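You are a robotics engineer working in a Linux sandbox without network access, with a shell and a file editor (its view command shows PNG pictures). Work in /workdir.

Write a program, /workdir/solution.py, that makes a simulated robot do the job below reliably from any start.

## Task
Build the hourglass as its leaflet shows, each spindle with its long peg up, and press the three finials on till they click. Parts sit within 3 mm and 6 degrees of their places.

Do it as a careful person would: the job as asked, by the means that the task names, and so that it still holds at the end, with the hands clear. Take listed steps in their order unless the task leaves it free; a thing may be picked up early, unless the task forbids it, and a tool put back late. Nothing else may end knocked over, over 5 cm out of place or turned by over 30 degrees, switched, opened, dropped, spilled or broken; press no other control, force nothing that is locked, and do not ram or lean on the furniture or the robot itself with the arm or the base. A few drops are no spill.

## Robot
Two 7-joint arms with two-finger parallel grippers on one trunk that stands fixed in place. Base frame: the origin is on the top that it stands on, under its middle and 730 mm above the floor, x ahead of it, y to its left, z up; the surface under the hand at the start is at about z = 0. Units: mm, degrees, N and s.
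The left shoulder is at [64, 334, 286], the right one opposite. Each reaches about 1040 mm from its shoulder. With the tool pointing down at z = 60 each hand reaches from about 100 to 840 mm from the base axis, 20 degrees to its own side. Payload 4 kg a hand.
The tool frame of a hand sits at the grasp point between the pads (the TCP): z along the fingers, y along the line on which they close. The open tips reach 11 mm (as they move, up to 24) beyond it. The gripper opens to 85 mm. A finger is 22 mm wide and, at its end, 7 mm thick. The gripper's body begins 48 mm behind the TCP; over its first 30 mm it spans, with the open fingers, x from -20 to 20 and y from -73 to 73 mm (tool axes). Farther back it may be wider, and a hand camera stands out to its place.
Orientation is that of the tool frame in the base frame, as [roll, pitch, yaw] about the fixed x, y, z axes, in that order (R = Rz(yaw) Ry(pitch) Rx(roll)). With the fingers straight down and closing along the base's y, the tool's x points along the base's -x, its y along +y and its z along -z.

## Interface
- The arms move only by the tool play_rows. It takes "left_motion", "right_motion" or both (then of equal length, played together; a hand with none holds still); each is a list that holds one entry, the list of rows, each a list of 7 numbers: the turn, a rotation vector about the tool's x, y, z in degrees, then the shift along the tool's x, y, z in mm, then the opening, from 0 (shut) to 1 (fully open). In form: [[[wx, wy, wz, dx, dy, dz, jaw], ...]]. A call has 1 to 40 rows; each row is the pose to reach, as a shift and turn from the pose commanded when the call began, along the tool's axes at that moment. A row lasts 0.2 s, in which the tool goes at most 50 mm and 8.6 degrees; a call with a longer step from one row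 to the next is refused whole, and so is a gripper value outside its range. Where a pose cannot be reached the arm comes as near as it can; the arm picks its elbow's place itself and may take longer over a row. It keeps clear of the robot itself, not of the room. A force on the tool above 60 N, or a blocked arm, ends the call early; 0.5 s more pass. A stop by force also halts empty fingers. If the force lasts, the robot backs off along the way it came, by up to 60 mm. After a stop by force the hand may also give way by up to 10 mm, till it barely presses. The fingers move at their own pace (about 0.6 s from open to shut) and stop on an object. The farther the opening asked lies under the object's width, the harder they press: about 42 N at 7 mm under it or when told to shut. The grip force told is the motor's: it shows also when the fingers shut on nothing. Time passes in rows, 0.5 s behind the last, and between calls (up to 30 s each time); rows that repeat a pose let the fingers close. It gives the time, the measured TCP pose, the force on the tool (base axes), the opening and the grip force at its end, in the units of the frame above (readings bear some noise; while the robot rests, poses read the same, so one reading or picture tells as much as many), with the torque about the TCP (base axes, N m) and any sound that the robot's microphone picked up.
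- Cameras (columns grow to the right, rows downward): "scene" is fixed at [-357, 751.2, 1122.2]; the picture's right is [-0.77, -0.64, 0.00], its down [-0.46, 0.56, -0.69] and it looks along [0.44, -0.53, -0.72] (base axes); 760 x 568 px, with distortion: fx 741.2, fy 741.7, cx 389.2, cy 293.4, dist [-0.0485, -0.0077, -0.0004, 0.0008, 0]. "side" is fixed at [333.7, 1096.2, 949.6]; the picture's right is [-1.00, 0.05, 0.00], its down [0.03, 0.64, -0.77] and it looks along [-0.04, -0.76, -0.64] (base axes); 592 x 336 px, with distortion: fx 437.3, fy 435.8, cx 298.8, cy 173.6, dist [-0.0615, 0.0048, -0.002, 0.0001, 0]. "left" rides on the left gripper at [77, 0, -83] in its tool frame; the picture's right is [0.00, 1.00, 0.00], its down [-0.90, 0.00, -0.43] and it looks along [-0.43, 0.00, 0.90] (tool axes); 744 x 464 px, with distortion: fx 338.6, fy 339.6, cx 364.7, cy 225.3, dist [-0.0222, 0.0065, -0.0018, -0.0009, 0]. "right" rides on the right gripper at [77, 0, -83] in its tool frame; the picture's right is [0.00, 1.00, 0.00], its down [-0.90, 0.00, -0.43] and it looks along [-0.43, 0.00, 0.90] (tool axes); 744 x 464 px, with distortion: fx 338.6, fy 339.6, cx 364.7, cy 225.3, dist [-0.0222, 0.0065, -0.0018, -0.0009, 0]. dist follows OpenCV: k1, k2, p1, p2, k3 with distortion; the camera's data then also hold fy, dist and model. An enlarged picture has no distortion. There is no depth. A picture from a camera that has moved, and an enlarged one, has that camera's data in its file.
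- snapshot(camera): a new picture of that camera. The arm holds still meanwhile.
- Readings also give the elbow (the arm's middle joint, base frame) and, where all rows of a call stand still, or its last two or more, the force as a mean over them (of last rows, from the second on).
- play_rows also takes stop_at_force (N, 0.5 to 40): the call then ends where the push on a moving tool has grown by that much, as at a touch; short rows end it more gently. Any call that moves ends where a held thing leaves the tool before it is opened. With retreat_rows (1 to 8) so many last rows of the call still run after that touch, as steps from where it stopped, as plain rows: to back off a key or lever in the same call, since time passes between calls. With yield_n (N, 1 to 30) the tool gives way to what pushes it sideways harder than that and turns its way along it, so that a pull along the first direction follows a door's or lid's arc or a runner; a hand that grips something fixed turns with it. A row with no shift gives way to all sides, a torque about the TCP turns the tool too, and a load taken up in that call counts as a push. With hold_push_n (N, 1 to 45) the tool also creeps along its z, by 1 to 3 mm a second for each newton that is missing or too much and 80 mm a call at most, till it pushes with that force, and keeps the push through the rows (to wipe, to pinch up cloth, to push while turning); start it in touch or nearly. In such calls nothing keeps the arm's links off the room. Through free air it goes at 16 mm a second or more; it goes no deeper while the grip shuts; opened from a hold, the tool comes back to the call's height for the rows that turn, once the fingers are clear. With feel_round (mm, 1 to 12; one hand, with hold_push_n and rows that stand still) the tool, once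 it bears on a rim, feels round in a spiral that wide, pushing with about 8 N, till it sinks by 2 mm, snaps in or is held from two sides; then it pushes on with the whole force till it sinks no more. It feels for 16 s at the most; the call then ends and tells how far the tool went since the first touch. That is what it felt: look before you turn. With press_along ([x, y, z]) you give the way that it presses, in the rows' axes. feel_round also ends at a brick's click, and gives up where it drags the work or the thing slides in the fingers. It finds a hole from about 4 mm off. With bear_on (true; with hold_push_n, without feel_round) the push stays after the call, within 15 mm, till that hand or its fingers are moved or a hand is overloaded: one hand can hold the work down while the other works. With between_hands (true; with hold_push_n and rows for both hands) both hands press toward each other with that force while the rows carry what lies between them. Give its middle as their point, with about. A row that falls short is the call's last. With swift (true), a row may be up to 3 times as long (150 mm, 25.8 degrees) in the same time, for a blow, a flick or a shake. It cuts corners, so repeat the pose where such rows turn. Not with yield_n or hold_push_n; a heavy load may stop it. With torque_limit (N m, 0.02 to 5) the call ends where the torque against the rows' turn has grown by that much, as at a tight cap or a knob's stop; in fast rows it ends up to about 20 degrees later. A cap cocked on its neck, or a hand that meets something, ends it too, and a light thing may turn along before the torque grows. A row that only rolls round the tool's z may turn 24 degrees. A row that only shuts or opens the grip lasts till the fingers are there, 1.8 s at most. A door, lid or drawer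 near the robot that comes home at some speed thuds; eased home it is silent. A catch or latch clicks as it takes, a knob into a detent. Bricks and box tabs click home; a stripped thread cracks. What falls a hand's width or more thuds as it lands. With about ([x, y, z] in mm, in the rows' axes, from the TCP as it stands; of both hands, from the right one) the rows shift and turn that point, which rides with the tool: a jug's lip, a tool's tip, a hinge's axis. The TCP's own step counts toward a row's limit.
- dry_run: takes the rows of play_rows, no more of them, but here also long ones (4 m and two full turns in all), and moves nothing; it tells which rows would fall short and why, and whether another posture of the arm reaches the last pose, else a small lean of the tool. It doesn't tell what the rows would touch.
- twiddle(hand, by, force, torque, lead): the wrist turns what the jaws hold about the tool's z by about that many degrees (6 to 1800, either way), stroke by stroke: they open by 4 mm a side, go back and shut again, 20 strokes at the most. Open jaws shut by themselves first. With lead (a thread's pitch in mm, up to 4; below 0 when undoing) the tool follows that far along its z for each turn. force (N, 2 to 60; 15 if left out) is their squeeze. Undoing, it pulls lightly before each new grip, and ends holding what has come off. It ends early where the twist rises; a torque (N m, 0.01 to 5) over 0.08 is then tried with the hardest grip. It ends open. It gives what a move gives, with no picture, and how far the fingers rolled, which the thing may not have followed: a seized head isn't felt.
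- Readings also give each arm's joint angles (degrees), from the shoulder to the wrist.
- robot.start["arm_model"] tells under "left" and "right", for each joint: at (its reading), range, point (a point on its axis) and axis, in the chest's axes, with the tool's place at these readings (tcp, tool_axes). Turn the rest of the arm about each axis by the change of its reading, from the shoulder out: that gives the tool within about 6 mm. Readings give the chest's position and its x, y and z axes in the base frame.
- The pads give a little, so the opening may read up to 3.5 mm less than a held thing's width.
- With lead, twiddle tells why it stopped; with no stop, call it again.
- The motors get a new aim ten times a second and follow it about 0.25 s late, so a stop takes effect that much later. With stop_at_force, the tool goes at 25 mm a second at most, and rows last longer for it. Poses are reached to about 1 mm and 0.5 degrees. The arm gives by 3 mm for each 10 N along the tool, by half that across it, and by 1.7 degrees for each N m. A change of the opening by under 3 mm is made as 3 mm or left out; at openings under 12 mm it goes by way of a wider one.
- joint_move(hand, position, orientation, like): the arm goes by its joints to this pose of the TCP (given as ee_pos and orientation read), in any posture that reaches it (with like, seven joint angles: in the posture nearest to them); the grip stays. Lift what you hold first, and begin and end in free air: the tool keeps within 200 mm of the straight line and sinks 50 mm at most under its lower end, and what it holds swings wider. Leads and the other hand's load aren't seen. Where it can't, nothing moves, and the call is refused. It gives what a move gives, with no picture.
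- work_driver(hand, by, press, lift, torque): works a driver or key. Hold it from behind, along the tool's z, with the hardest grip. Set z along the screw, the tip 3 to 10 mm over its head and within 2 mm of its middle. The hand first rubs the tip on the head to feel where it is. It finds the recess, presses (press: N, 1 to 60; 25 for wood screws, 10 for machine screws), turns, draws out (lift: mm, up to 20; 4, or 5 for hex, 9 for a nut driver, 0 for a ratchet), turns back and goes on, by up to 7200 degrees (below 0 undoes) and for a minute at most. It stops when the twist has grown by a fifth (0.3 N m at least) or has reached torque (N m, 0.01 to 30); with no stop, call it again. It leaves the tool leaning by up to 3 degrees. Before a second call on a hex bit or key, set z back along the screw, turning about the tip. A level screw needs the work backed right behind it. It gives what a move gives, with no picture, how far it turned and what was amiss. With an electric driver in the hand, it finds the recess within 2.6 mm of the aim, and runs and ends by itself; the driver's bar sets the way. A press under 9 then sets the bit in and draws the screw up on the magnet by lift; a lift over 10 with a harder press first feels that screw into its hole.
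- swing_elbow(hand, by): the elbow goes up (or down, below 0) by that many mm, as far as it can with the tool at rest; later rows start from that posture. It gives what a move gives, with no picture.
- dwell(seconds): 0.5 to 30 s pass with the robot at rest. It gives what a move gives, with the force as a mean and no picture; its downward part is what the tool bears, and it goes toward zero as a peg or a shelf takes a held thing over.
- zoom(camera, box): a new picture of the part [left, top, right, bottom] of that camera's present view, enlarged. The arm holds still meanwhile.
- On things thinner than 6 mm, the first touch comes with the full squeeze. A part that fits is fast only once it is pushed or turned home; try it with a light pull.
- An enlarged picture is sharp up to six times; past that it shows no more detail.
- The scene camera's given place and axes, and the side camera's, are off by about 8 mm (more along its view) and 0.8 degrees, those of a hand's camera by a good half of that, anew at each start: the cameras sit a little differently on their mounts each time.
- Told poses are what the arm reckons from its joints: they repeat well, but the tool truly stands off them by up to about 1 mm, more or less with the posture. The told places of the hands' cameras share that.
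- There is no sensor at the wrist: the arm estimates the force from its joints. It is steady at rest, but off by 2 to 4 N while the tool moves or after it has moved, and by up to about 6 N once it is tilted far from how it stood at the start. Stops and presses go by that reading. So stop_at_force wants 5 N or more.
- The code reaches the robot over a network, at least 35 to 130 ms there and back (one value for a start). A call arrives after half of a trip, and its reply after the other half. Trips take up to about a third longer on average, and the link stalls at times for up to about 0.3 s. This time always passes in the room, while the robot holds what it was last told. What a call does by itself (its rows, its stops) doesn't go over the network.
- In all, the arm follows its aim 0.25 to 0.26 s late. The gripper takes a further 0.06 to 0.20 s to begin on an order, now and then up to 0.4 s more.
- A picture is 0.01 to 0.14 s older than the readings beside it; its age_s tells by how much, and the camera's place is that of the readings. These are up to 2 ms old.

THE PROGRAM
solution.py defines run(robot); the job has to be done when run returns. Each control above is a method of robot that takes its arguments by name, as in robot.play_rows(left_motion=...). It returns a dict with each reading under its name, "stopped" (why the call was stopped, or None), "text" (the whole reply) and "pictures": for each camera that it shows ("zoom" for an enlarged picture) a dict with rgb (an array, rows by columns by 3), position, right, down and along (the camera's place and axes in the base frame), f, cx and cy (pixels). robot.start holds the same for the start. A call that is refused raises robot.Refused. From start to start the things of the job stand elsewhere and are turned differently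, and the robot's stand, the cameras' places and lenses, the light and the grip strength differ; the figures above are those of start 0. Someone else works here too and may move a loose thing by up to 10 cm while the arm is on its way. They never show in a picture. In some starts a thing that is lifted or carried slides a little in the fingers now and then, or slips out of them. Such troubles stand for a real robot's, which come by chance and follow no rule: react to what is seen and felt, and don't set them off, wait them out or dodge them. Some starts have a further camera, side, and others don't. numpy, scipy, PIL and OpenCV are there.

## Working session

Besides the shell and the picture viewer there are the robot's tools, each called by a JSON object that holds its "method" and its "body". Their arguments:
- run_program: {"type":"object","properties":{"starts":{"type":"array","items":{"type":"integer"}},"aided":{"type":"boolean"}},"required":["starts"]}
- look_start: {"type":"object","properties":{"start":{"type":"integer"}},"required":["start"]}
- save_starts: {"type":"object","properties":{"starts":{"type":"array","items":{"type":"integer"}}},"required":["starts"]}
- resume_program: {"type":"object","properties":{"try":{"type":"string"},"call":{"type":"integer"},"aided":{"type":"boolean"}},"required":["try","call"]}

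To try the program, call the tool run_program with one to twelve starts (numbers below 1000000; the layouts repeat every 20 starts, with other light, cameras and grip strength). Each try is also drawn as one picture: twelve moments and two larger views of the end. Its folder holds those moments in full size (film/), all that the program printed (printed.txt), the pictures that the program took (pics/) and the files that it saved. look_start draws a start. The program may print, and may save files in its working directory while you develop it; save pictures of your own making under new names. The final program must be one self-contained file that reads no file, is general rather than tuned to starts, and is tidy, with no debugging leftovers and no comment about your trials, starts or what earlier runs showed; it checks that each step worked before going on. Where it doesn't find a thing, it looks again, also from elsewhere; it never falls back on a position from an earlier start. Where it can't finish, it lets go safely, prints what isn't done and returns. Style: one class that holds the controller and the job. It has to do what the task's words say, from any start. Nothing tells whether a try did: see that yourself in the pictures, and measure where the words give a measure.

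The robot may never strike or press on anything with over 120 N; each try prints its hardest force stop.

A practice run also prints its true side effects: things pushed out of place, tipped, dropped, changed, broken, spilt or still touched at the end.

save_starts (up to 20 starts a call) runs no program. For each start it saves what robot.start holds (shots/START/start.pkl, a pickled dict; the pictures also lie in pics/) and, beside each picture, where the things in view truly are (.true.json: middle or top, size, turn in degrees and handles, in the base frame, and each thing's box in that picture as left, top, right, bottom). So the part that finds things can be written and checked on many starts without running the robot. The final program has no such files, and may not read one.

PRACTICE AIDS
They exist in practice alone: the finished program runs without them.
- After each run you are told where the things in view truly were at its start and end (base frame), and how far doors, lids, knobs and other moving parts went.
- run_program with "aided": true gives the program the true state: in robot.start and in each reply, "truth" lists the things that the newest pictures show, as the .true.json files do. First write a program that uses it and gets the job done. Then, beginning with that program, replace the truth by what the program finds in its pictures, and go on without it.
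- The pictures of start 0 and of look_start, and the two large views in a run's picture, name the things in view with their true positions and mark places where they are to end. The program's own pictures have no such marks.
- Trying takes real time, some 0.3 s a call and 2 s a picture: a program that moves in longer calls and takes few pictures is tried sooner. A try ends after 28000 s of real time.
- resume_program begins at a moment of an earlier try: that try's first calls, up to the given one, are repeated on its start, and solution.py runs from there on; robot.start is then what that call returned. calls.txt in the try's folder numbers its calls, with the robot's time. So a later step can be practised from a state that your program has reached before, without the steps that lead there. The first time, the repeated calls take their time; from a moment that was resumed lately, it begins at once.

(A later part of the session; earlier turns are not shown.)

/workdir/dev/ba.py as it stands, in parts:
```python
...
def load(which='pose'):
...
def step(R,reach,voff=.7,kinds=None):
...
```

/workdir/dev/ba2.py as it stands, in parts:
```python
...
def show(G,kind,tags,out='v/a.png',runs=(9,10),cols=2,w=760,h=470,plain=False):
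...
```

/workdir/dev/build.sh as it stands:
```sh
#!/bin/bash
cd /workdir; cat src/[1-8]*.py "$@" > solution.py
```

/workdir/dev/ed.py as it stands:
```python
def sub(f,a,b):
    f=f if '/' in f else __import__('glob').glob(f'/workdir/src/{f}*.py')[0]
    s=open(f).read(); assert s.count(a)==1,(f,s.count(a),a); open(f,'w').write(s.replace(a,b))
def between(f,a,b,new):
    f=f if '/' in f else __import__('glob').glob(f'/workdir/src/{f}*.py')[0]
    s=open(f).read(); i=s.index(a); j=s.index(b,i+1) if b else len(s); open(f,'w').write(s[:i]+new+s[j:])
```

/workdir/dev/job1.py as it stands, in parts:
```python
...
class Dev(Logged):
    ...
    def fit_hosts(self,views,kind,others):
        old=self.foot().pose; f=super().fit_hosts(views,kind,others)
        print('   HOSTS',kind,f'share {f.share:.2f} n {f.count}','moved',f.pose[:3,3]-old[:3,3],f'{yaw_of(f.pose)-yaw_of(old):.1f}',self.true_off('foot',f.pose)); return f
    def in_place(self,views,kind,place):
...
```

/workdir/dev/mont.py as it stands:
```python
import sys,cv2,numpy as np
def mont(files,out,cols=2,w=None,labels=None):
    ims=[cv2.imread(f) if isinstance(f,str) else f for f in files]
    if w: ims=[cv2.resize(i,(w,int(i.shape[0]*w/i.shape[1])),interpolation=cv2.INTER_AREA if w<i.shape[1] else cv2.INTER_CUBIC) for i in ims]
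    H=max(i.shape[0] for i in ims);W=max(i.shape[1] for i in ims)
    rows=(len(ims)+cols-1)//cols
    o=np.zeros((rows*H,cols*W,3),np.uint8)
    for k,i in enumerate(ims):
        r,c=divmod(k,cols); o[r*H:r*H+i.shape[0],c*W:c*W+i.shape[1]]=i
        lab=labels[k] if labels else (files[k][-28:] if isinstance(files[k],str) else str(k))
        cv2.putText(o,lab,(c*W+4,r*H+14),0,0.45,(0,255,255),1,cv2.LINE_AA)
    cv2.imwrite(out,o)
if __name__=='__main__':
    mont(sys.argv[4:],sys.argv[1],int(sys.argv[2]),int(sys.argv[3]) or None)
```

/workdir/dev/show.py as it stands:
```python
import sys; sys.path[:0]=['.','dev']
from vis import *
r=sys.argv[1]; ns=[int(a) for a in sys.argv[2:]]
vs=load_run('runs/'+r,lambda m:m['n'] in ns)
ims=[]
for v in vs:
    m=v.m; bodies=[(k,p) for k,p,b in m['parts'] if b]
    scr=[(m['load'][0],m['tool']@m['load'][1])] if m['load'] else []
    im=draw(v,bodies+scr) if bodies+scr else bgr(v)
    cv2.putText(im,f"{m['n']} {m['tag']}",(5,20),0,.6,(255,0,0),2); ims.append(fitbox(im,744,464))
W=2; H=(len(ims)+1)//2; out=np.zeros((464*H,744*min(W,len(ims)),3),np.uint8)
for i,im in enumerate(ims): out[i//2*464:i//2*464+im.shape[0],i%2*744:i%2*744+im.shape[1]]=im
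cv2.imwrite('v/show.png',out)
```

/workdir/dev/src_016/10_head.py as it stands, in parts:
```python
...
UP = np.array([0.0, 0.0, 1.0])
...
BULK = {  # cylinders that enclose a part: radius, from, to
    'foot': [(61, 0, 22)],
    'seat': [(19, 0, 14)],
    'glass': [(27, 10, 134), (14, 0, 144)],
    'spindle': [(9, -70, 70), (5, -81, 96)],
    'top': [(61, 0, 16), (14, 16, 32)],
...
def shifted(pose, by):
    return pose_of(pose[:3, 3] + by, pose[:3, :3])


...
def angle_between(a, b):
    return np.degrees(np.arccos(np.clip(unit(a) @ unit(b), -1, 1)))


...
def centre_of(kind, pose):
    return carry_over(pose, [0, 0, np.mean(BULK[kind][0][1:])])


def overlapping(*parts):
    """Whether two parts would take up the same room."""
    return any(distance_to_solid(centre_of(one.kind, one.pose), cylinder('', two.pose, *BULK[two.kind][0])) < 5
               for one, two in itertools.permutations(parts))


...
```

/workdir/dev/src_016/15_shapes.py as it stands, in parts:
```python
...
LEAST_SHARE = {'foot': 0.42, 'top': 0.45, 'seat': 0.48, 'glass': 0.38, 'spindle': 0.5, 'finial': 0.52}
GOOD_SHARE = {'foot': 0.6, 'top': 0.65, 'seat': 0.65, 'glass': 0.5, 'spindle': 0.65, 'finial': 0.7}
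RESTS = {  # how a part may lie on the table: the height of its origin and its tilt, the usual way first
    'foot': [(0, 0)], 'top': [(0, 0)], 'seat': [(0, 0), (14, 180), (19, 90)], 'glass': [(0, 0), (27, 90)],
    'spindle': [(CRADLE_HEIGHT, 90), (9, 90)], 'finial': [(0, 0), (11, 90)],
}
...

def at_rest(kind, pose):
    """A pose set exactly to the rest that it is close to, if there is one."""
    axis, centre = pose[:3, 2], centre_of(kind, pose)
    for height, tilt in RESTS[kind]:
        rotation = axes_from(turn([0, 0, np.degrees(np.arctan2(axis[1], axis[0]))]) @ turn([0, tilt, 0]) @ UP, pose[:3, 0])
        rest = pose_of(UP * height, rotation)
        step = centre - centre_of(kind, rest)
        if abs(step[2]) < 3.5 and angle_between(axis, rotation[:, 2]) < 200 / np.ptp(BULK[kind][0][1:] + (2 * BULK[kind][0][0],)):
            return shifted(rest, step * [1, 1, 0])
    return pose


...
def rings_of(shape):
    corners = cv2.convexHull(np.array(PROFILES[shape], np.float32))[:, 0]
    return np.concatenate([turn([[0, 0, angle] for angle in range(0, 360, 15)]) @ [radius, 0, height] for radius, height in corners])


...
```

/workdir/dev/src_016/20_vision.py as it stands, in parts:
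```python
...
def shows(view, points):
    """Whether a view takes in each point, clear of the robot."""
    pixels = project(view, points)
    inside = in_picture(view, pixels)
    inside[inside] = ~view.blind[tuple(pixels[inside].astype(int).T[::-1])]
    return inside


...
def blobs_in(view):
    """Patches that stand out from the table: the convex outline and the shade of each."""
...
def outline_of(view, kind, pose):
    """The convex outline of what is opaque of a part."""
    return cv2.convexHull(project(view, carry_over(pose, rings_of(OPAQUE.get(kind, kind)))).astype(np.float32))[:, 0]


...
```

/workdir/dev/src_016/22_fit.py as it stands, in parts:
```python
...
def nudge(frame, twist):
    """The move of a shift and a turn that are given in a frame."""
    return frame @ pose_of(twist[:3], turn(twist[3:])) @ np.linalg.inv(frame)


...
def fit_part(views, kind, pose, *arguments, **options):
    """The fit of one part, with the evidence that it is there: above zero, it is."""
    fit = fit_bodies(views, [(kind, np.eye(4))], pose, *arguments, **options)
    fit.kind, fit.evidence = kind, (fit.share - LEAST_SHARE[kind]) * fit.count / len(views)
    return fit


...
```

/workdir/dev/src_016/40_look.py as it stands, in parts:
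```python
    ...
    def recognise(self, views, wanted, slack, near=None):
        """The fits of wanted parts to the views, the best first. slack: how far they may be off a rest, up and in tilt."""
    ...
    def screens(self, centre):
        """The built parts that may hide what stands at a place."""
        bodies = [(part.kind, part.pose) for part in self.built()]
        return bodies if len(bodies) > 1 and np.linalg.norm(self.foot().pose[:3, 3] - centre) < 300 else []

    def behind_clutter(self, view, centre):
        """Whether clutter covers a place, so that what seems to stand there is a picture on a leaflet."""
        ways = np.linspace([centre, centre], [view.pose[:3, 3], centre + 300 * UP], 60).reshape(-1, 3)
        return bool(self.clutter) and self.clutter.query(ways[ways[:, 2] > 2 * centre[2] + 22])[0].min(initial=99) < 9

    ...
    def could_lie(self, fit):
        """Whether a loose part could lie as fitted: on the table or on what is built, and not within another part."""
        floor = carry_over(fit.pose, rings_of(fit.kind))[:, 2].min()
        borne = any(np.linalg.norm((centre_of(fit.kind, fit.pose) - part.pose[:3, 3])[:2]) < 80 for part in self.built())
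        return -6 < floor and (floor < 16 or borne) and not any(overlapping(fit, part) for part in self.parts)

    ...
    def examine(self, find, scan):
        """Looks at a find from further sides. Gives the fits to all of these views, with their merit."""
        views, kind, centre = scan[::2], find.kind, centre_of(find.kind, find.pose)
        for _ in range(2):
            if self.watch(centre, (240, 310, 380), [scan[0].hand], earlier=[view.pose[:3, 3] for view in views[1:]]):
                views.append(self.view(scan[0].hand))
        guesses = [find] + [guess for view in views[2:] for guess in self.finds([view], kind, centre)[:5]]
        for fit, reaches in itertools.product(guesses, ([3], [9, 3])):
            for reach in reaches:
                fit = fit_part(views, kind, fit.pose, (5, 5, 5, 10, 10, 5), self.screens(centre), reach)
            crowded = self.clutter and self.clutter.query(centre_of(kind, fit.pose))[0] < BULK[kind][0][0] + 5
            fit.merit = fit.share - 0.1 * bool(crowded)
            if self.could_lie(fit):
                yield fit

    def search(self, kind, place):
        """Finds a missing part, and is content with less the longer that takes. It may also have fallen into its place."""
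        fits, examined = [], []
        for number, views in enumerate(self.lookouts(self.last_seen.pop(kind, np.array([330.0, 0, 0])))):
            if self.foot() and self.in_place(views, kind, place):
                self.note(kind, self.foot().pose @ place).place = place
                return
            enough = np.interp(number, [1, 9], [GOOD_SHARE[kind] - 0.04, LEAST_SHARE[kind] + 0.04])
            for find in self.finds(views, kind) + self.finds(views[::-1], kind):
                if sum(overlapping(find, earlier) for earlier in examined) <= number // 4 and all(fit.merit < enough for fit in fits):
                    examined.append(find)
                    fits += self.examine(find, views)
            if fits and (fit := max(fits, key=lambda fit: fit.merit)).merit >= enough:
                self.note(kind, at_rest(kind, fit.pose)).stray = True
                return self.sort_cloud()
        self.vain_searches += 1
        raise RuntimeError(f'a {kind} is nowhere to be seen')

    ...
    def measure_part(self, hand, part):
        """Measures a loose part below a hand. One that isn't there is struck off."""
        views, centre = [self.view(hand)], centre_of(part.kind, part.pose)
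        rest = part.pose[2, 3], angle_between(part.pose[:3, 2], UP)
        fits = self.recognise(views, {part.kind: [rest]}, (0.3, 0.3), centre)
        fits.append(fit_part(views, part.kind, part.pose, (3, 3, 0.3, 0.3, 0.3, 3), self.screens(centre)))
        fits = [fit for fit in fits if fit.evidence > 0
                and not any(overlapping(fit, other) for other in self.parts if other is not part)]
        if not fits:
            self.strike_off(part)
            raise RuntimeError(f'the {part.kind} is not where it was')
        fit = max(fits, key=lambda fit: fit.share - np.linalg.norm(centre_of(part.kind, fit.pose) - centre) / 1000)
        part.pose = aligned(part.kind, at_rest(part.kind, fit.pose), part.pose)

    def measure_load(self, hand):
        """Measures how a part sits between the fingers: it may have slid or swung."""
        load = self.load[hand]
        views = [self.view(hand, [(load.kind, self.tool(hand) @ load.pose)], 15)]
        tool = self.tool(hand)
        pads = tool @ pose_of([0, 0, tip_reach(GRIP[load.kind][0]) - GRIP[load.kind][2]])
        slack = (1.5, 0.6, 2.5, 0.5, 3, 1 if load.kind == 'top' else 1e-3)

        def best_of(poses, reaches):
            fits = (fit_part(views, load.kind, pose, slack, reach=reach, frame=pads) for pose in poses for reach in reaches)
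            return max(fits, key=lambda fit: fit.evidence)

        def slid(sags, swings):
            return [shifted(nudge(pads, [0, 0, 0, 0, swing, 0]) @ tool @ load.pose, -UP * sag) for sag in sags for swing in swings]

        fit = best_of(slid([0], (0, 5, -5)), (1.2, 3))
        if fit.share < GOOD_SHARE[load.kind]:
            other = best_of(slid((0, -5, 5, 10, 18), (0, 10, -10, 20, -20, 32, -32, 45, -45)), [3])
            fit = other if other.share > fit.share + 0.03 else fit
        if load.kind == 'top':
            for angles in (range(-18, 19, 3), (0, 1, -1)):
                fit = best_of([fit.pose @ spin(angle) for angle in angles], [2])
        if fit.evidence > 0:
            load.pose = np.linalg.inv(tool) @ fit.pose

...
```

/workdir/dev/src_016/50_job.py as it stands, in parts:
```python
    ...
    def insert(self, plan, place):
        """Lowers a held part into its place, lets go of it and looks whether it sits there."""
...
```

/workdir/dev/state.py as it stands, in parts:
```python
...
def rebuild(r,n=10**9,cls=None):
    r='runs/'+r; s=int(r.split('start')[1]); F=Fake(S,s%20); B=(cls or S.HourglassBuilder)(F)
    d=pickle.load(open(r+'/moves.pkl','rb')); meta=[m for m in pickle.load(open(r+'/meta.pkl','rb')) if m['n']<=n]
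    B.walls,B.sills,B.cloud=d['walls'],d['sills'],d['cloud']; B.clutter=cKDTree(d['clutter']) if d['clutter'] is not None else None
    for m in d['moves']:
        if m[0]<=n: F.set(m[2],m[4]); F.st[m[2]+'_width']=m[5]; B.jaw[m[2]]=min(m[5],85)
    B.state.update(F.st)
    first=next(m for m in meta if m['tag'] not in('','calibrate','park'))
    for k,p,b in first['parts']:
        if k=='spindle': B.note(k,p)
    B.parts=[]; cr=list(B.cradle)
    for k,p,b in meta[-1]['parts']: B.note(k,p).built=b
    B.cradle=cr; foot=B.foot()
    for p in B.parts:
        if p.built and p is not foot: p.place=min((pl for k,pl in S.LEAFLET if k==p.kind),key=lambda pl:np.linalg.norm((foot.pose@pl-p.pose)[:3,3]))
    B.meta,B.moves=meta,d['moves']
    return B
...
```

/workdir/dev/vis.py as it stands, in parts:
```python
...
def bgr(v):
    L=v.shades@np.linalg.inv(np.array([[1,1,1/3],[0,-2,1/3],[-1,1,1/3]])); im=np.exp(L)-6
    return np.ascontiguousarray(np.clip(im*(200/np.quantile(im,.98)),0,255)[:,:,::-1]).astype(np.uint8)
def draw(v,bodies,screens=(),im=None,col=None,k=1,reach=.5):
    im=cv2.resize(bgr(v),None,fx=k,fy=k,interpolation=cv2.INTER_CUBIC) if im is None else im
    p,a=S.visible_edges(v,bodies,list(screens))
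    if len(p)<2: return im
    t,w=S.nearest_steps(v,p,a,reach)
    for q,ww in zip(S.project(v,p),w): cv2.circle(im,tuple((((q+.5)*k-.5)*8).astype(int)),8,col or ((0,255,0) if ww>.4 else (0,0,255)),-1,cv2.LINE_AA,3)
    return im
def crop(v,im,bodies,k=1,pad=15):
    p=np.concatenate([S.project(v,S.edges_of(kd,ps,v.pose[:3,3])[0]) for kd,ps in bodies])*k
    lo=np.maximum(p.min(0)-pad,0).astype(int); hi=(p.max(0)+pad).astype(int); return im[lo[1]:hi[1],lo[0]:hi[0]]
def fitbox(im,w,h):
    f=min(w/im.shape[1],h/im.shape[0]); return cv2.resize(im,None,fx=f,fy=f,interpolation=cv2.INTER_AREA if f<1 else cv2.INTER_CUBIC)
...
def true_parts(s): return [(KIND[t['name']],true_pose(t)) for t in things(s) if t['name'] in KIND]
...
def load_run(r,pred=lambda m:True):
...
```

```bash
cd /workdir && sed -n '338,348p' runs/016_start32/log.txt | cut -c1-200; sed -n '334,340p' runs/016_start33/log.txt | cut -c1-200;  sed -n '340,355p;388,396p' runs/016_start21/log.txt | cut -c1-200; grep -h "PART finial" runs/016_start*/log.txt | cut -c1-120
```

```text
> park left
  #297 jl t728 483.1 45.8 505.7 F -1.0 -0.2 1.0 w 40.2 (15s)
  #298 jl t732 419.5 274.7 570.8 F -1.6 -1.7 1.2 w 40.2 (4s)
  #299 jl t734 329.6 200.3 500.2 F -0.3 -0.7 -0.9 w 40.2 (3s)
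  #300 jl t736 330.0 199.6 399.5 F -1.7 -0.8 0.9 w 40.2 (2s)
  #301 jr t738 284.2 -320.1 294.5 F -0.6 -1.4 -0.9 w 39.5 (1s)
  #302 jr t740 284.4 -159.0 100.4 F 0.8 -0.2 -1.0 w 39.5 (4s)
  #303 pr t741 284.6 -159.4 100.7 F 0.8 -0.1 -1.0 w 39.5 (1s)
   PART finial shares 0.52 0.51 moved [0. 0. 0.] off [ 0.5  1.6 -0.5] tilt 0.0/0
Setback: the finial is not where it was.
> fetch finial
> fetch finial
> take right finial 18
  #313 jr t671 211.4 59.8 100.8 F -0.1 -0.6 1.0 w 39.9 (7s)
  #314 pr t672 211.9 59.6 100.8 F -0.3 -0.3 1.1 w 39.9 (1s)
   PART finial shares 0.50 0.51 moved [0. 0. 0.] off [ 0.6  1.3 -0.5] tilt 0.0/0
Setback: the finial is not where it was.
> fetch finial
> fetch finial
> take right finial 19
  #327 jr t673 398.9 -66.1 233.7 F -0.3 0.3 0.4 w 40.2 (7s)
  #328 jr t675 480.7 -54.4 100.8 F -0.6 -1.6 0.4 w 40.2 (2s)
  #329 pr t676 480.8 -54.2 101.2 F 0.2 -1.5 -0.9 w 40.2 (1s)
   PART finial shares 0.62 0.62 moved [-0.37  0.62  0.  ] off [-0.5 -0.4 -0.5] tilt 0.0/0
  #331 pr t677 481.0 -53.0 101.0 F 0.0 -1.6 -0.1 w 40.2 (2s)
  #332 pr t679 480.1 -53.8 50.8 F -0.3 -1.5 -1.1 w 40.2 (4s)
  #333 pr t680 480.2 -53.7 51.2 F -0.6 -1.5 -1.1 w 40.2 (1s)
  #334 pr t682 480.4 -52.9 26.2 F -2.6 1.2 1.5 w 40.2 (3s)
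   lowered, left [-0.11  0.54  0.12]
  #335 pr t684 480.5 -53.0 26.2 F -2.6 1.1 1.6 w 0.0 (2s)
  #336 pr t686 480.5 -53.0 26.2 F -2.7 1.2 1.4 w 40.2 (2s)
  #337 pr t687 481.1 -53.2 101.2 F -1.1 -1.0 -0.7 w 40.2 (2s)
Setback: the right hand has missed the finial.
> fetch finial
   noted finial 21 [566.89 -21.9   12.32] off [-0.1 -0.9 -0.7] tilt 10.5/0
> fetch finial
> take left finial 21
  #367 jl t819 562.7 -18.0 202.0 F -0.1 0.0 1.0 w 85.0 (30s)
  #368 jl t820 562.3 -18.1 102.7 F 1.0 -0.2 -0.1 w 85.0 (2s)
  #369 pl t821 563.1 -18.3 102.8 F 0.3 -0.1 -0.1 w 39.8 (1s)
   PART finial shares 0.47 0.47 moved [0. 0. 0.] off [-0.1 -0.9 -0.7] tilt 10.5/0
Setback: the finial is not where it was.
> fetch finial
   PART finial shares 0.68 0.60 0.60 moved [-1.41 -0.16  0.  ] off [-0.2 -0.2 -0.5] tilt 0.0/0
   PART finial shares 0.75 0.40 0.28 0.47 0.32 0.76 moved [0.73 0.81 0.  ] off [ 1.4  0.4 -4. ] tilt 90.0/96
   PART finial shares 0.52 0.57 0.52 moved [-2.01 -0.48  0.  ] off [-0.9  0.5 -0.5] tilt 0.0/0
   PART finial shares 0.70 0.69 moved [-0.72 -0.75  0.  ] off [ 1.1 -0.6 -0.5] tilt 0.0/0
   PART finial shares 0.62 0.62 moved [-0.37  0.62  0.  ] off [-0.5 -0.4 -0.5] tilt 0.0/0
   PART finial shares 0.47 0.47 moved [0. 0. 0.] off [-0.1 -0.9 -0.7] tilt 10.5/0
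   PART finial shares 0.65 0.65 moved [-0.2  -0.13  0.  ] off [-0.3 -0.4 -0.5] tilt 0.0/0
   PART finial shares 0.53 0.53 moved [-0.31 -0.36  0.  ] off [ 0.2  0.2 -0.5] tilt 0.0/0
   PART finial shares 0.56 0.57 moved [-0.26  1.17  0.  ] off [ 0.   0.5 -0.5] tilt 0.0/0
   PART finial shares 0.57 0.66 0.57 moved [3.04 2.68 0.  ] off [-0.6  2.8 -0.5] tilt 0.0/0
   PART finial shares 0.68 0.69 moved [2.33 0.62 0.  ] off [-0.4  0.1 -0.5] tilt 0.0/0
   PART finial shares 0.61 0.48 moved [-4.55 -2.54  0.  ] off [-0.  -0.2 -0.5] tilt 0.0/0
   PART finial shares 0.63 0.63 moved [0.86 2.05 0.  ] off [ 0.1  0.8 -0.5] tilt 0.0/0
   PART finial shares 0.60 0.61 moved [-0.23 -0.74  0.  ] off [-0.7  0.1 -0.5] tilt 0.0/0
   PART finial shares 0.65 0.65 moved [-0.16  0.56  0.  ] off [ 0.4 -0.  -0.5] tilt 0.0/0
   PART finial shares 0.59 0.59 moved [-0.03 -0.82  0.  ] off [ 0.2  0.8 -0.5] tilt 0.0/0
   PART finial shares 0.66 0.65 moved [-2.71  0.48  0.  ] off [-0.9  0.  -0.5] tilt 0.0/0
   PART finial shares 0.75 0.76 moved [-0.28 -1.27  0.  ] off [ 0.5 -0.2 -0.5] tilt 0.0/0
   PART finial shares 0.66 0.60 0.58 moved [-0.04 -1.74  0.  ] off [-0.4  1.1 -0.5] tilt 0.0/0
   PART finial shares 0.56 0.56 moved [ 0.42 -1.69  0.  ] off [-0.2 -0.2 -0.5] tilt 0.0/0
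   PART finial shares 0.73 0.72 moved [-0.17  0.22  0.  ] off [-0.   0.5 -0.5] tilt 0.0/0
   PART finial shares 0.57 0.57 moved [-1.81 -0.04  0.  ] off [-1.2  0.2 -0.5] tilt 0.0/0
   PART finial shares 0.71 0.56 0.56 moved [-0.82 -0.26  0.  ] off [ 0.3 -0.8 -0.5] tilt 0.0/0
   PART finial shares 0.62 0.62 moved [0.82 0.72 0.  ] off [ 1.   0.5 -0.5] tilt 0.0/0
   PART finial shares 0.84 0.60 0.60 moved [-2.99  0.42  0.  ] off [-0.9 -0.3 -0.5] tilt 0.0/0
   PART finial shares 0.62 0.63 moved [-2.36  0.07  0.  ] off [-0.5 -0.7 -0.5] tilt 0.0/0
   PART finial shares 0.63 0.64 moved [-3.07 -2.41  0.  ] off [ 0.1 -0.7 -0.5] tilt 0.0/0
   PART finial shares 0.52 0.51 moved [0. 0. 0.] off [ 0.5  1.6 -0.5] tilt 0.0/0
   PART finial shares 0.58 0.59 moved [ 0.16 -0.13  0.03] off [ 0.  -0.2 -1.8] tilt 8.3/0
   PART finial shares 0.51 0.51 moved [0. 0. 0.] off [ 0.5 -0.3 -0.5] tilt 0.0/0
   PART finial shares 0.52 0.53 moved [-1.18  1.07  0.  ] off [-0.6  0.6 -0.5] tilt 0.0/0
   PART finial shares 0.53 0.54 moved [-1.56 -0.04  0.  ] off [-0.3 -0.3 -0.5] tilt 0.0/0
   PART finial shares 0.50 0.51 moved [0. 0. 0.] off [ 0.6  1.3 -0.5] tilt 0.0/0
   PART finial shares 0.71 0.71 moved [ 0.51 -0.25  0.  ] off [ 0.1 -0.3 -0.5] tilt 0.0/0
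   PART finial shares 0.61 0.62 moved [ 0.28 -2.18  0.  ] off [-0.3 -0.3 -0.5] tilt 0.0/0
   PART finial shares 0.63 0.63 moved [ 1.12 -1.13  0.  ] off [ 0.5 -0.6 -0.5] tilt 0.0/0
   PART finial shares 0.58 0.78 0.57 moved [-0.74  0.12  0.  ] off [ 0.   0.1 -0.5] tilt 0.0/0
   PART finial shares 0.76 0.73 0.72 0.73 moved [ 0.6  -0.08  0.  ] off [ 0.6 -0.1 -0.5] tilt 0.0/0
   PART finial shares 0.64 0.65 moved [-1.89 -0.24  0.  ] off [-0.9  0.8 -0.5] tilt 0.0/0
   PART finial shares 0.73 0.00 0.73 moved [-0.63 -0.74  0.  ] off [ 0.7 -0.5 -0.5] tilt 0.0/0
   PART finial shares 0.57 0.71 0.58 moved [-1.32  2.38  0.  ] off [ 0.6  1.3 -0.5] tilt 0.0/0
   PART finial shares 0.59 0.38 moved [-2.03  1.54  0.  ] off [ 1.1  0.8 -0.5] tilt 0.0/0
   PART finial shares 0.57 0.57 moved [-0.29 -1.61  0.  ] off [ 0.1 -0.9 -0.5] tilt 0.0/0
```

```bash
cd /workdir && cat > dev/t21.py <<'EOF'
import sys; sys.path[:0]=['.','dev']
from vis import *
ims=[]; kind=sys.argv[1]
for a in sys.argv[2:]:
    r,n=a.split(':'); v,=load_run('runs/'+r,lambda m:m['n']==int(n))
    p=min((p for k,p,b in v.m['parts'] if k==kind),key=lambda p:np.linalg.norm(p[:3,3]-v.m['tool'][:3,3]))
    f=S.fit_part([v],kind,p,(3,3,.3,.3,.3,3)); print(f.share,f.count); k=6
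    ims+=[fitbox(crop(v,im,[(kind,f.pose)],k,40),370,370) for im in (cv2.resize(bgr(v),None,fx=k,fy=k,interpolation=cv2.INTER_CUBIC),draw(v,[(kind,f.pose)],k=k))]
out=np.zeros((370*((len(ims)+3)//4),370*4,3),np.uint8)
for i,im in enumerate(ims): out[i//4*370:i//4*370+im.shape[0],i%4*370:i%4*370+im.shape[1]]=im
cv2.imwrite('v/show.png',out)
EOF
dev/build.sh; python dev/t21.py finial 016_start32:304 016_start33:315 016_start21:330 016_start21:370
```

```text
0.5084814262418316 157
0.5074246127413925 160
0.6244175677039067 160
0.4731210143960396 157
```

View /workdir/v/show.png

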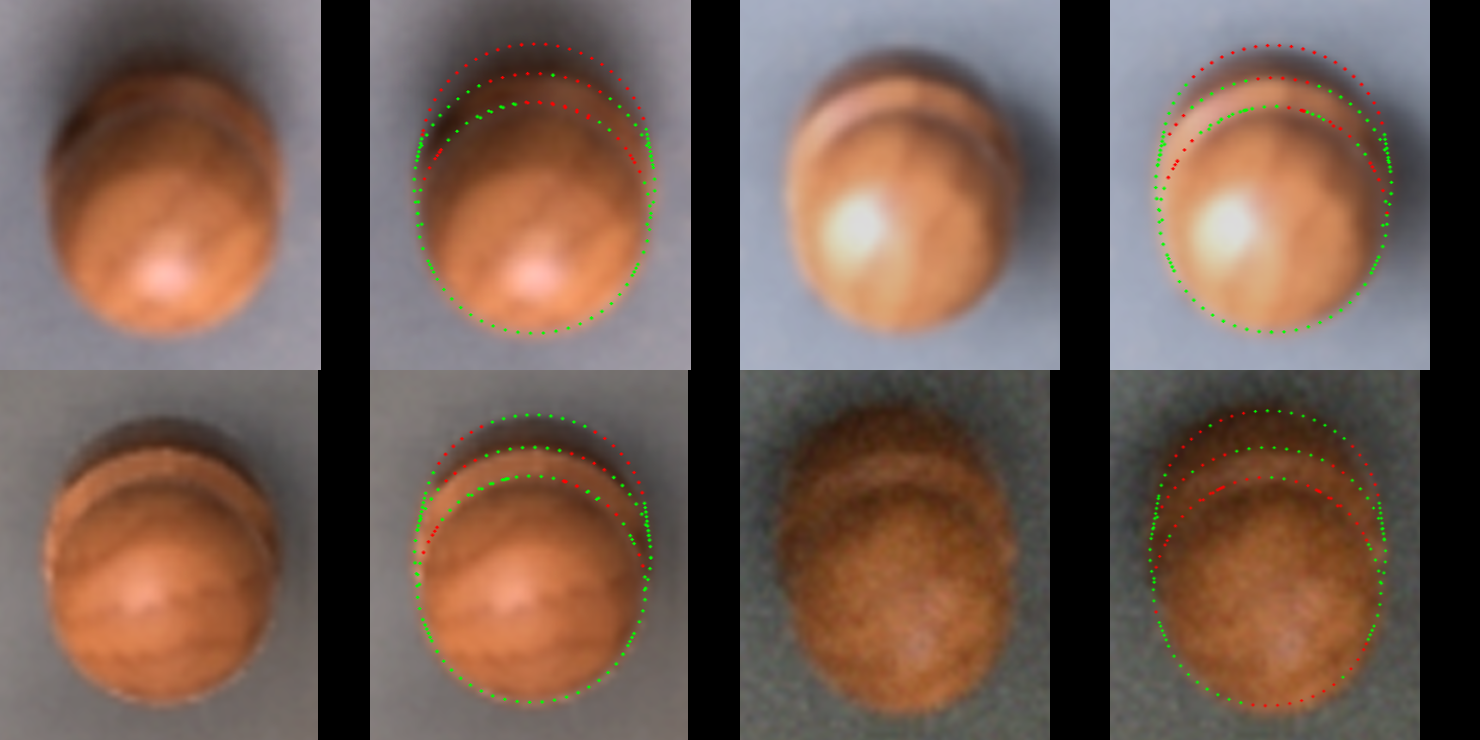

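```bash
cd /workdir && grep -v "^  #" runs/016_start27/log.txt | sed -n '1,75p' | cut -c1-150; sed -n '162,172p' runs/016_start27/log.txt | cut -c1-250
```

```text
   noted spindle 1 [489.14 103.62  21.  ] off [-0.4 -1.4  0. ] yaw -0.6 tilt 90.0/90
   noted spindle 2 [495.31  54.14  21.  ] off [-0.2 -1.9  0. ] yaw -0.7 tilt 90.0/90
   noted spindle 3 [482.98 153.17  21.  ] off [ 0.4 -1.9  0. ] yaw -0.7 tilt 90.0/90
   noted glass 4 [ 186.89 -346.14   72.  ] off [0.9 2.9 0. ] tilt 0.0/0
   noted seat 5 [ 524.03 -120.59    7.  ] off [ 3.  -4.6  0. ] tilt 0.0/0
   noted finial 6 [267.13 282.13  12.5 ] off [-0.9  1.1 -0.5] tilt 0.0/0
   noted finial 7 [ 127.87 -128.61   12.5 ] off [-3.1  1.4 -0.5] tilt 0.0/0
   noted finial 8 [ 183.55 -121.93   12.5 ] off [-6.5  0.1 -0.5] tilt 0.0/0
> calibrate left
   PART spindle shares 0.70 0.27 0.71 0.75 0.27 0.29 0.75 moved [0.04 0.51 0.  ] off [ 0.5 -1.4  0. ] yaw -0.6 tilt 90.0/90
   PART spindle shares 0.79 0.78 0.76 0.37 0.33 0.34 0.76 moved [-0.12 -0.32  0.  ] off [ 0.3 -1.7  0. ] yaw -0.6 tilt 90.0/90
   PART spindle shares 0.75 0.30 0.77 0.33 0.50 moved [-4.74 -0.88  0.  ] off [-4.4 -2.5  0. ] yaw -0.6 tilt 90.0/90
   PART spindle shares 0.78 0.77 0.40 0.32 0.76 0.31 0.76 moved [0.49 1.29 0.  ] off [-3.9 -1.3  0. ] yaw -0.6 tilt 90.0/90
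   camera spindle 0.74 [-1.35 -0.08  8.38 -0.   -0.4   0.19]
> calibrate right
> park left
   PART spindle shares 0.80 0.31 0.78 0.30 0.78 moved [-0.23  0.73  0.  ] off [-0.5 -1.1  0. ] yaw -0.4 tilt 90.0/90
   PART spindle shares 0.78 0.76 0.77 0.34 0.34 0.35 0.78 moved [0.02 0.88 0.  ] off [-0.5 -0.2  0. ] yaw -0.3 tilt 90.0/90
   PART spindle shares 0.78 0.31 0.78 0.31 0.22 0.31 0.78 moved [0.45 0.08 0.  ] off [-0.  -0.2  0. ] yaw -0.3 tilt 90.0/90
   PART spindle shares 0.80 0.80 0.78 0.34 0.35 0.36 0.80 moved [-0.1   0.05  0.  ] off [-0.1 -0.1  0. ] yaw -0.6 tilt 90.0/90
   camera spindle 0.79 [-0.33  1.05 -3.09  0.08  0.25  0.24]
   noted spindle 9 [486.5  106.09  21.  ] off [-3.1  1.   0. ] yaw -0.7 tilt 90.0/90
   noted spindle 10 [492.68  56.72  21.  ] off [-2.9  0.7  0. ] yaw -0.7 tilt 90.0/90
   noted spindle 11 [480.22 155.81  21.  ] off [-2.3  0.8  0. ] yaw -0.7 tilt 90.0/90
   noted glass 12 [ 187.01 -347.54   72.  ] off [1.  1.5 0. ] tilt 0.0/0
   noted seat 13 [ 521.64 -115.36    7.  ] off [0.6 0.6 0. ] tilt 0.0/0
   noted finial 14 [268.6  281.23  12.5 ] off [ 0.6  0.2 -0.5] tilt 0.0/0
   noted finial 15 [ 131.15 -130.22   12.5 ] off [ 0.1 -0.2 -0.5] tilt 0.0/0
   noted finial 16 [ 191.12 -122.58   12.5 ] off [ 1.1 -0.6 -0.5] tilt 0.0/0
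> search foot
> park left
> park right
   EXAMINE foot [ 309.74 -221.25   23.32] share 0.61
      merit 0.63 [ 308.06 -226.6    11.08] off [0.1 0.4 0.1] yaw -0.1 tilt 0.4/0
      merit 0.52 [ 308.21 -225.62   13.24] off [0.2 1.4 2.2] yaw -0.1 tilt 0.8/0
   noted foot 17 [ 308.06 -226.6    11.  ] off [0.1 0.4 0. ] yaw -0.1 tilt 0.0/0
> fetch seat
> take right seat 13
   PART seat shares 0.64 0.63 moved [-0.15  0.02  0.  ] off [0.5 0.7 0. ] tilt 0.0/0
   lowered, left [ 0.21  0.54 -0.72]
> insert right
   LOAD seat share 0.79 best 0.79 n 322 moved [ 0.08 -0.24 -0.72] 1.0 off [0.  1.3 0. ] tilt 1.2/0
   HOSTS seat share 0.76 n 407 moved [0.25 0.44 0.34] 0.4 off [0.3 0.8 0.3] yaw 0.3 tilt 0.0/0
   lowered, left [ 0.52  0.01 -0.21]
   HOSTS seat share 0.77 n 480 moved [ 0.06 -0.46  0.2 ] -0.4 off [0.4 0.4 0.5] yaw -0.1 tilt 0.0/0
   PLACED seat True share 0.80 n 292 tilt 0.8 off [-0.3  0.4  0.7] tilt 0.8/0
> fetch glass
> take right glass 12
   PART glass shares 0.56 0.56 moved [-0.53 -1.38  0.  ] off [0.5 0.1 0. ] tilt 0.0/0
   lowered, left [0.34 0.31 0.36]
> insert right
   LOAD glass share 0.33 best 0.34 n 620 moved [0. 0. 0.] 0.0 off [2.5 0.7 1.6] tilt 0.1/4
   HOSTS glass share 0.71 n 548 moved [ 0.05 -0.93  0.02] 0.0 off [ 0.4 -0.1  0.4] yaw 0.3 tilt 0.0/0
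   lowered, left [0.45 0.68 9.94]
Setback: the glass does not go in.
> insert right
   LOAD glass share 0.32 best 0.33 n 617 moved [0. 0. 0.] 0.0 off [2.4 2.5 1.5] tilt 0.3/5
   HOSTS glass share 0.72 n 544 moved [ 0.1  -0.11 -0.04] -0.2 off [ 0.5 -0.2  0.3] yaw 0.1 tilt 0.0/0
   lowered, left [-0.49 -0.39  9.88]
Setback: the glass does not go in.
> insert right
   LOAD glass share 0.31 best 0.34 n 619 moved [0. 0. 0.] 0.0 off [2.2 2.7 1.3] tilt 0.3/5
   HOSTS glass share 0.72 n 548 moved [-0.22 -0.41 -0.04] 0.4 off [ 0.2 -0.6  0.3] yaw 0.5 tilt 0.0/0
   lowered, left [0.7  0.73 9.63]
Setback: the glass does not go in.
> set_down right
   LOAD glass share 0.35 best 0.35 n 621 moved [0. 0. 0.] 0.0 off [-2.5  4.3  0.5] tilt 0.1/6
   lowered, left [0.58 0.77 1.9 ]
> fetch glass
> take right glass 12
   PART glass shares 0.50 0.12 moved [ 6.17 -9.39  0.  ] off [0.2 0.6 0. ] tilt 0.0/0
Setback: things have shifted since the move was planned.
> fetch glass
> take right glass 12
   PART glass shares 0.51 0.51 moved [-0.48  0.24  0.  ] off [-0.3  0.8  0. ] tilt 0.0/0
  #173 pr t364 308.8 -227.6 171.4 F -1.3 0.4 0.7 w 52.4 (1s)
   LOAD glass share 0.33 best 0.34 n 620 moved [0. 0. 0.] 0.0 off [2.5 0.7 1.6] tilt 0.1/4
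   HOSTS glass share 0.71 n 548 moved [ 0.05 -0.93  0.02] 0.0 off [ 0.4 -0.1  0.4] yaw 0.3 tilt 0.0/0
  #176 pr t378 308.3 -227.8 150.9 F -0.5 -0.3 -0.3 w 52.4 (3s)
  #177 pr t378 308.7 -228.5 150.7 F -0.7 -0.6 -0.2 w 52.4 (2s)
  #178 pr t380 309.1 -227.7 147.1 F 1.0 -0.9 2.3 w 52.4 (3s) stopped in row 4 (right hand): the force on the tool changed by as much as was asked; the commanded pose now l
   lowered, left [0.45 0.68 9.94]
  #179 pr t397 307.9 -226.9 146.6 F 0.5 -2.9 7.8 w 52.4 (35s) the right tool went since the first touch: [-0.7, 2.1, -0.4]
  #180 pr t398 307.6 -227.3 168.4 F -0.5 -1.5 -0.5 w 52.4 (3s)
Setback: the glass does not go in.
> insert right
```

```bash
cd /workdir && grep -h "LOAD glass" runs/01[456]_start*/log.txt | cut -c1-120; grep -n -B1 "LOAD glass" runs/016_start23/log.txt runs/016_start21/log.txt runs/016_start26/log.txt | grep "#" | cut -c1-70; python dev/show.py 016_start27 174 183
```

```text
   LOAD glass share 0.62 best 0.62 n 603 moved [-0.01 -0.56 -0.41] 0.3 off [0.  0.5 0.3] tilt 0.3/0
   LOAD glass share 0.67 best 0.67 n 612 moved [ 0.93 -0.07  0.32] 0.1 off [ 0.5 -0.5 -0.3] tilt 0.3/0
   LOAD glass share 0.61 best 0.61 n 539 moved [-0.36  0.03  0.4 ] 0.2 off [-0.3 -0.  -0.7] tilt 0.3/0
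   LOAD glass share 0.74 best 0.74 n 537 moved [ 0.16  0.27 -0.84] 0.2 off [ 0.  -0.6  0.3] tilt 0.3/0
   LOAD glass share 0.68 best 0.68 n 537 moved [ 0.16 -0.02 -0.12] 0.2 off [0.2 0.6 0.3] tilt 0.1/0
   LOAD glass share 0.62 best 0.62 n 617 moved [ 0.21 -0.04  0.51] 0.3 off [-0.1 -1.1 -0.5] tilt 0.2/0
   LOAD glass share 0.58 best 0.58 n 538 moved [ 0.19 -0.11 -0.54] 0.3 off [-0.5 -0.2  0.7] tilt 0.2/0
   LOAD glass share 0.65 best 0.65 n 538 moved [-0.17  0.33 -0.37] 0.4 off [ 1.  -0.8 -0.3] tilt 0.4/0
   LOAD glass share 0.62 best 0.62 n 610 moved [ 0.62 -0.43  0.67] 0.6 off [ 0.2  0.2 -0.8] tilt 0.4/0
   LOAD glass share 0.67 best 0.67 n 543 moved [0.13 0.47 0.3 ] 0.2 off [-0.3  0.9  0.1] tilt 0.2/0
   LOAD glass share 0.69 best 0.69 n 601 moved [ 0.19 -0.6  -0.78] 0.3 off [0.8 0.5 0.4] tilt 0.4/0
   LOAD glass share 0.66 best 0.66 n 539 moved [-0.41  0.14 -0.27] 0.4 off [-0.6  0.3  0.1] tilt 0.3/0
   LOAD glass share 0.65 best 0.65 n 529 moved [ 0.14 -0.42 -0.83] 0.1 off [-0.3 -0.2  0.3] tilt 0.3/0
   LOAD glass share 0.67 best 0.67 n 607 moved [ 0.16  0.71 -0.01] 0.2 off [ 1.1 -0.3  0.1] tilt 0.0/0
   LOAD glass share 0.61 best 0.61 n 538 moved [-0.04  0.09 -0.42] 0.4 off [ 0.7 -0.5  0.6] tilt 0.3/0
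   LOAD glass share 0.67 best 0.67 n 535 moved [-0.28  0.44  0.66] 0.1 off [ 0.7  0.2 -0.5] tilt 0.1/0
   LOAD glass share 0.69 best 0.69 n 542 moved [ 0.06 -0.1   0.13] 0.4 off [ 0.6 -0.4 -0.4] tilt 0.5/0
   LOAD glass share 0.64 best 0.64 n 625 moved [ 0.25 -0.06  0.87] 0.3 off [-0.3  0.9 -0.7] tilt 0.2/0
   LOAD glass share 0.59 best 0.59 n 539 moved [-0.13  0.06 -0.53] 0.1 off [ 0.2 -0.6  0.7] tilt 0.4/1
   LOAD glass share 0.65 best 0.65 n 539 moved [-0.85  0.18  0.12] 0.2 off [ 0.1 -0.5 -1. ] tilt 0.2/0
   LOAD glass share 0.40 best 0.40 n 536 moved [ 0.23 -0.49  0.86] 0.4 off [-0.4 -1.1 -0.2] tilt 0.1/2
   LOAD glass share 0.71 best 0.71 n 600 moved [0.07 0.25 0.69] 0.0 off [-0.3 -0.6 -0.6] tilt 0.1/0
   LOAD glass share 0.63 best 0.63 n 611 moved [-0.16 -0.03  0.57] 0.2 off [ 0.4  0.5 -0.6] tilt 0.4/0
   LOAD glass share 0.33 best 0.34 n 620 moved [0. 0. 0.] 0.0 off [2.5 0.7 1.6] tilt 0.1/4
   LOAD glass share 0.32 best 0.33 n 617 moved [0. 0. 0.] 0.0 off [2.4 2.5 1.5] tilt 0.3/5
   LOAD glass share 0.31 best 0.34 n 619 moved [0. 0. 0.] 0.0 off [2.2 2.7 1.3] tilt 0.3/5
   LOAD glass share 0.35 best 0.35 n 621 moved [0. 0. 0.] 0.0 off [-2.5  4.3  0.5] tilt 0.1/6
   LOAD glass share 0.66 best 0.66 n 601 moved [ 0.3  -0.12  0.01] 0.2 off [0.8 0.4 0.3] tilt 0.3/0
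   LOAD glass share 0.65 best 0.65 n 595 moved [ 0.14  0.23 -0.96] 0.2 off [ 0.2 -1.   0.3] tilt 0.3/0
   LOAD glass share 0.62 best 0.62 n 582 moved [0.03 0.13 0.35] 0.2 off [ 0.5  0.5 -0.5] tilt 0.4/1
   LOAD glass share 0.65 best 0.65 n 540 moved [ 0.09 -0.14  0.3 ] 0.3 off [ 0.4 -0.2 -0.1] tilt 0.1/0
   LOAD glass share 0.69 best 0.69 n 539 moved [-0.59  0.09  0.12] 0.1 off [-0.8 -1.1 -0.2] tilt 0.0/0
   LOAD glass share 0.68 best 0.68 n 607 moved [-0.09  0.67 -0.07] 0.2 off [ 0.7 -1.   0.3] tilt 0.3/0
runs/016_start23/log.txt-282-  #258 pr t728 206.0 -24.5 169.7 F -0.1 -
runs/016_start21/log.txt-179-  #195 pl t384 307.0 -103.4 170.5 F -0.5 
runs/016_start26/log.txt-165-  #174 pr t370 265.7 195.8 171.5 F 0.6 -0
```

View /workdir/v/show.png

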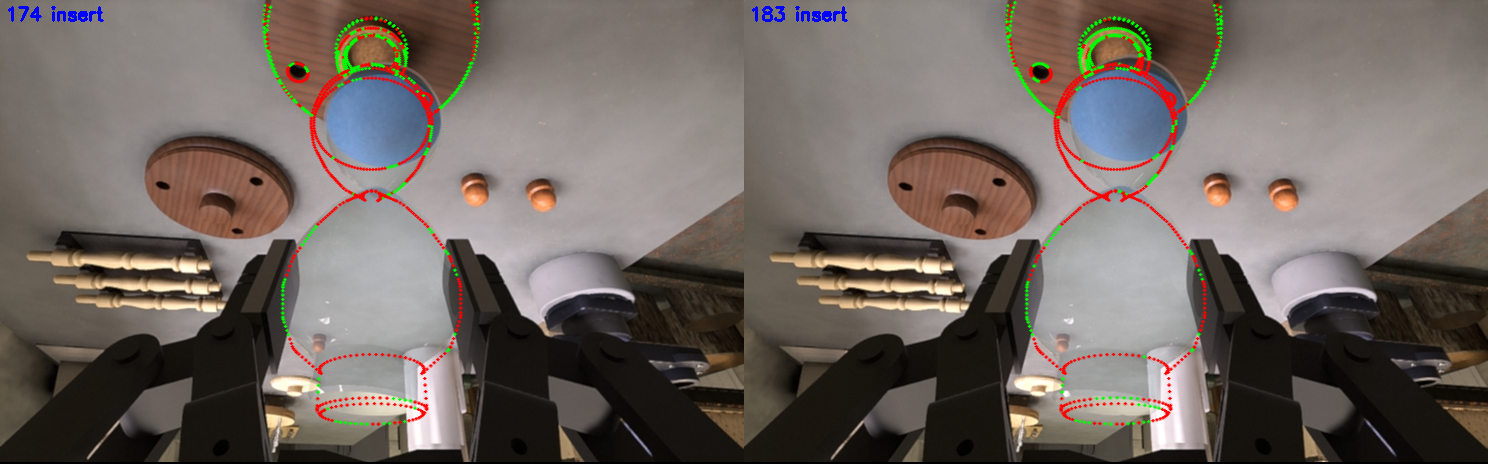

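```bash
cd /workdir && cat > /tmp/e4.py <<'EOF'
import sys; sys.path.insert(0,'/workdir/dev')
from ed import *
between('40','''        slack = (1.5, 0.6, 2.5, 0.5, 3,''','''        if load.kind == 'top':
            for angles''','''        leans = (0, 6, -6) if load.kind == 'glass' else (0,)
        slack = (1.5, 0.6, 2.5, 0.5 + max(leans) / 2, 3, 1 if load.kind == 'top' else 1e-3)

        def best_of(poses, reaches):
            fits = (fit_part(views, load.kind, pose, slack, reach=reach, frame=pads) for pose in poses for reach in reaches)
            return max(fits, key=lambda fit: fit.evidence)

        def slid(sags, swings):
            return [shifted(nudge(pads, [0, 0, 0, lean, swing, 0]) @ tool @ load.pose, -UP * sag)
                    for sag, swing, lean in itertools.product(sags, swings, leans)]

        fit = best_of(slid([0], (0, 5, -5)), (1.2, 3))
        if fit.share < GOOD_SHARE[load.kind]:
            other = best_of(slid((0, -5, 5, 10, 18), (0, 10, -10, 20, -20, 32, -32, 45, -45)), [3])
            fit = other if other.share > fit.share + 0.03 else fit
''')
between('40','''        fits = self.recognise(views, {part.kind: [rest]}''','''        if not fits:
            self.strike_off''','''        fits = self.recognise(views, {part.kind: [rest]}, (0.3, 0.3), centre)
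        fits.append(fit_part(views, part.kind, part.pose, (3, 3, 0.3, 0.3, 0.3, 3), self.screens(centre)))
        fits = [fit for fit in fits if fit.share > 0.8 * LEAST_SHARE[part.kind]
                and not any(overlapping(fit, other) for other in self.parts if other is not part)]
''')
between('40','''        for fit, reaches in itertools.product(guesses''','''    def search(self''','''        for guess, resting in itertools.product(guesses, (True, False)):
            pose, slack = (at_rest(kind, guess.pose, 3), (5, 5, 0.3, 0.1, 0.1, 5)) if resting else (guess.pose, (5, 5, 5, 10, 10, 5))
            for reach in (5 if resting else 9, 3):
                pose = (fit := fit_part(views, kind, pose, slack, self.screens(centre), reach)).pose
            crowded = self.clutter and self.clutter.query(centre_of(kind, pose))[0] < BULK[kind][0][0] + 5
            fit.merit = fit.share + 0.04 * resting - 0.1 * bool(crowded)
            if self.could_lie(fit):
                yield fit

''')
sub('15','def at_rest(kind, pose):','def at_rest(kind, pose, leeway=1):')
sub('15',"""        if abs(step[2]) < 3.5 and angle_between(axis, rotation[:, 2]) < 200 / np.ptp(BULK[kind][0][1:] + (2 * BULK[kind][0][0],)):
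""","""        if abs(step[2]) < 3.5 * leeway and angle_between(axis, rotation[:, 2]) < 250 * leeway / max(2 * radius, high - low):
""")
sub('15',"""    axis, centre = pose[:3, 2], centre_of(kind, pose)
""","""    axis, centre, (radius, low, high) = pose[:3, 2], centre_of(kind, pose), BULK[kind][0]
""")
sub('15',"""    for height, tilt in RESTS[kind]:
        rotation""","""    for height, tilt in sorted(RESTS[kind], key=lambda rest: abs(rest[0] - pose[2, 3])):
        rotation""")
sub('15',"'finial': [(0, 0), (11, 90)]","'finial': [(0, 0), (12, 96)]")
EOF
python /tmp/e4.py; dev/build.sh; cat > dev/t22.py <<'EOF'
# why the survey misses a kind
import sys; sys.path[:0]=['.','dev']
from state import *
r,kind=sys.argv[1:3]; s=int(r.split('start')[1])%20
meta=pickle.load(open('runs/'+r+'/meta.pkl','rb')); k=next(i for i,m in enumerate(meta) if m['tag']!='')
V=load_run('runs/'+r,lambda m:m['n']<=meta[k-1]['n']); B=rebuild(r,meta[k+12]['n'])
T=[p for kk,p in true_parts(s) if kk==kind][0]; c=S.centre_of(kind,T); print(c,'clutter',B.clutter.query(c)[0])
for i in range(0,len(V)-2,3):
    v=V[i]
    if S.shows(v,c[None])[0]:
        o=S.outline_of(v,kind,T); A=cv2.contourArea(o); out=[]
        for ol,sh in S.blobs_in(v):
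            cm=cv2.intersectConvexConvex(o,ol)[0]; iou=cm/(A+cv2.contourArea(ol)-cm)
            if iou>.4: out.append((round(iou,2),sh.round(2).tolist()))
        f=S.fit_part(V[i:i+3],kind,T,(4,4,.5,.1,.1,5))
        print(v.m['n'],v.hand,f'share {f.share:.2f}',B.behind_clutter(v,c),str(out).replace('np.float32','')[:200])
EOF
python dev/t22.py 016_start27 foot;python dev/t22.py 016_start27 top
```

```text
Traceback (most recent call last):
  File "/workdir/dev/t22.py", line 6, in <module>
    V=load_run('runs/'+r,lambda m:m['n']<=meta[k-1]['n']); B=rebuild(r,meta[k+12]['n'])
                                                             ~~~~~~~^^^^^^^^^^^^^^^^^^^
  File "/workdir/dev/state.py", line 12, in rebuild
    first=next(m for m in meta if m['tag'] not in('','calibrate','park'))
StopIteration
Traceback (most recent call last):
  File "/workdir/dev/t22.py", line 6, in <module>
    V=load_run('runs/'+r,lambda m:m['n']<=meta[k-1]['n']); B=rebuild(r,meta[k+12]['n'])
                                                             ~~~~~~~^^^^^^^^^^^^^^^^^^^
  File "/workdir/dev/state.py", line 12, in rebuild
    first=next(m for m in meta if m['tag'] not in('','calibrate','park'))
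StopIteration
```

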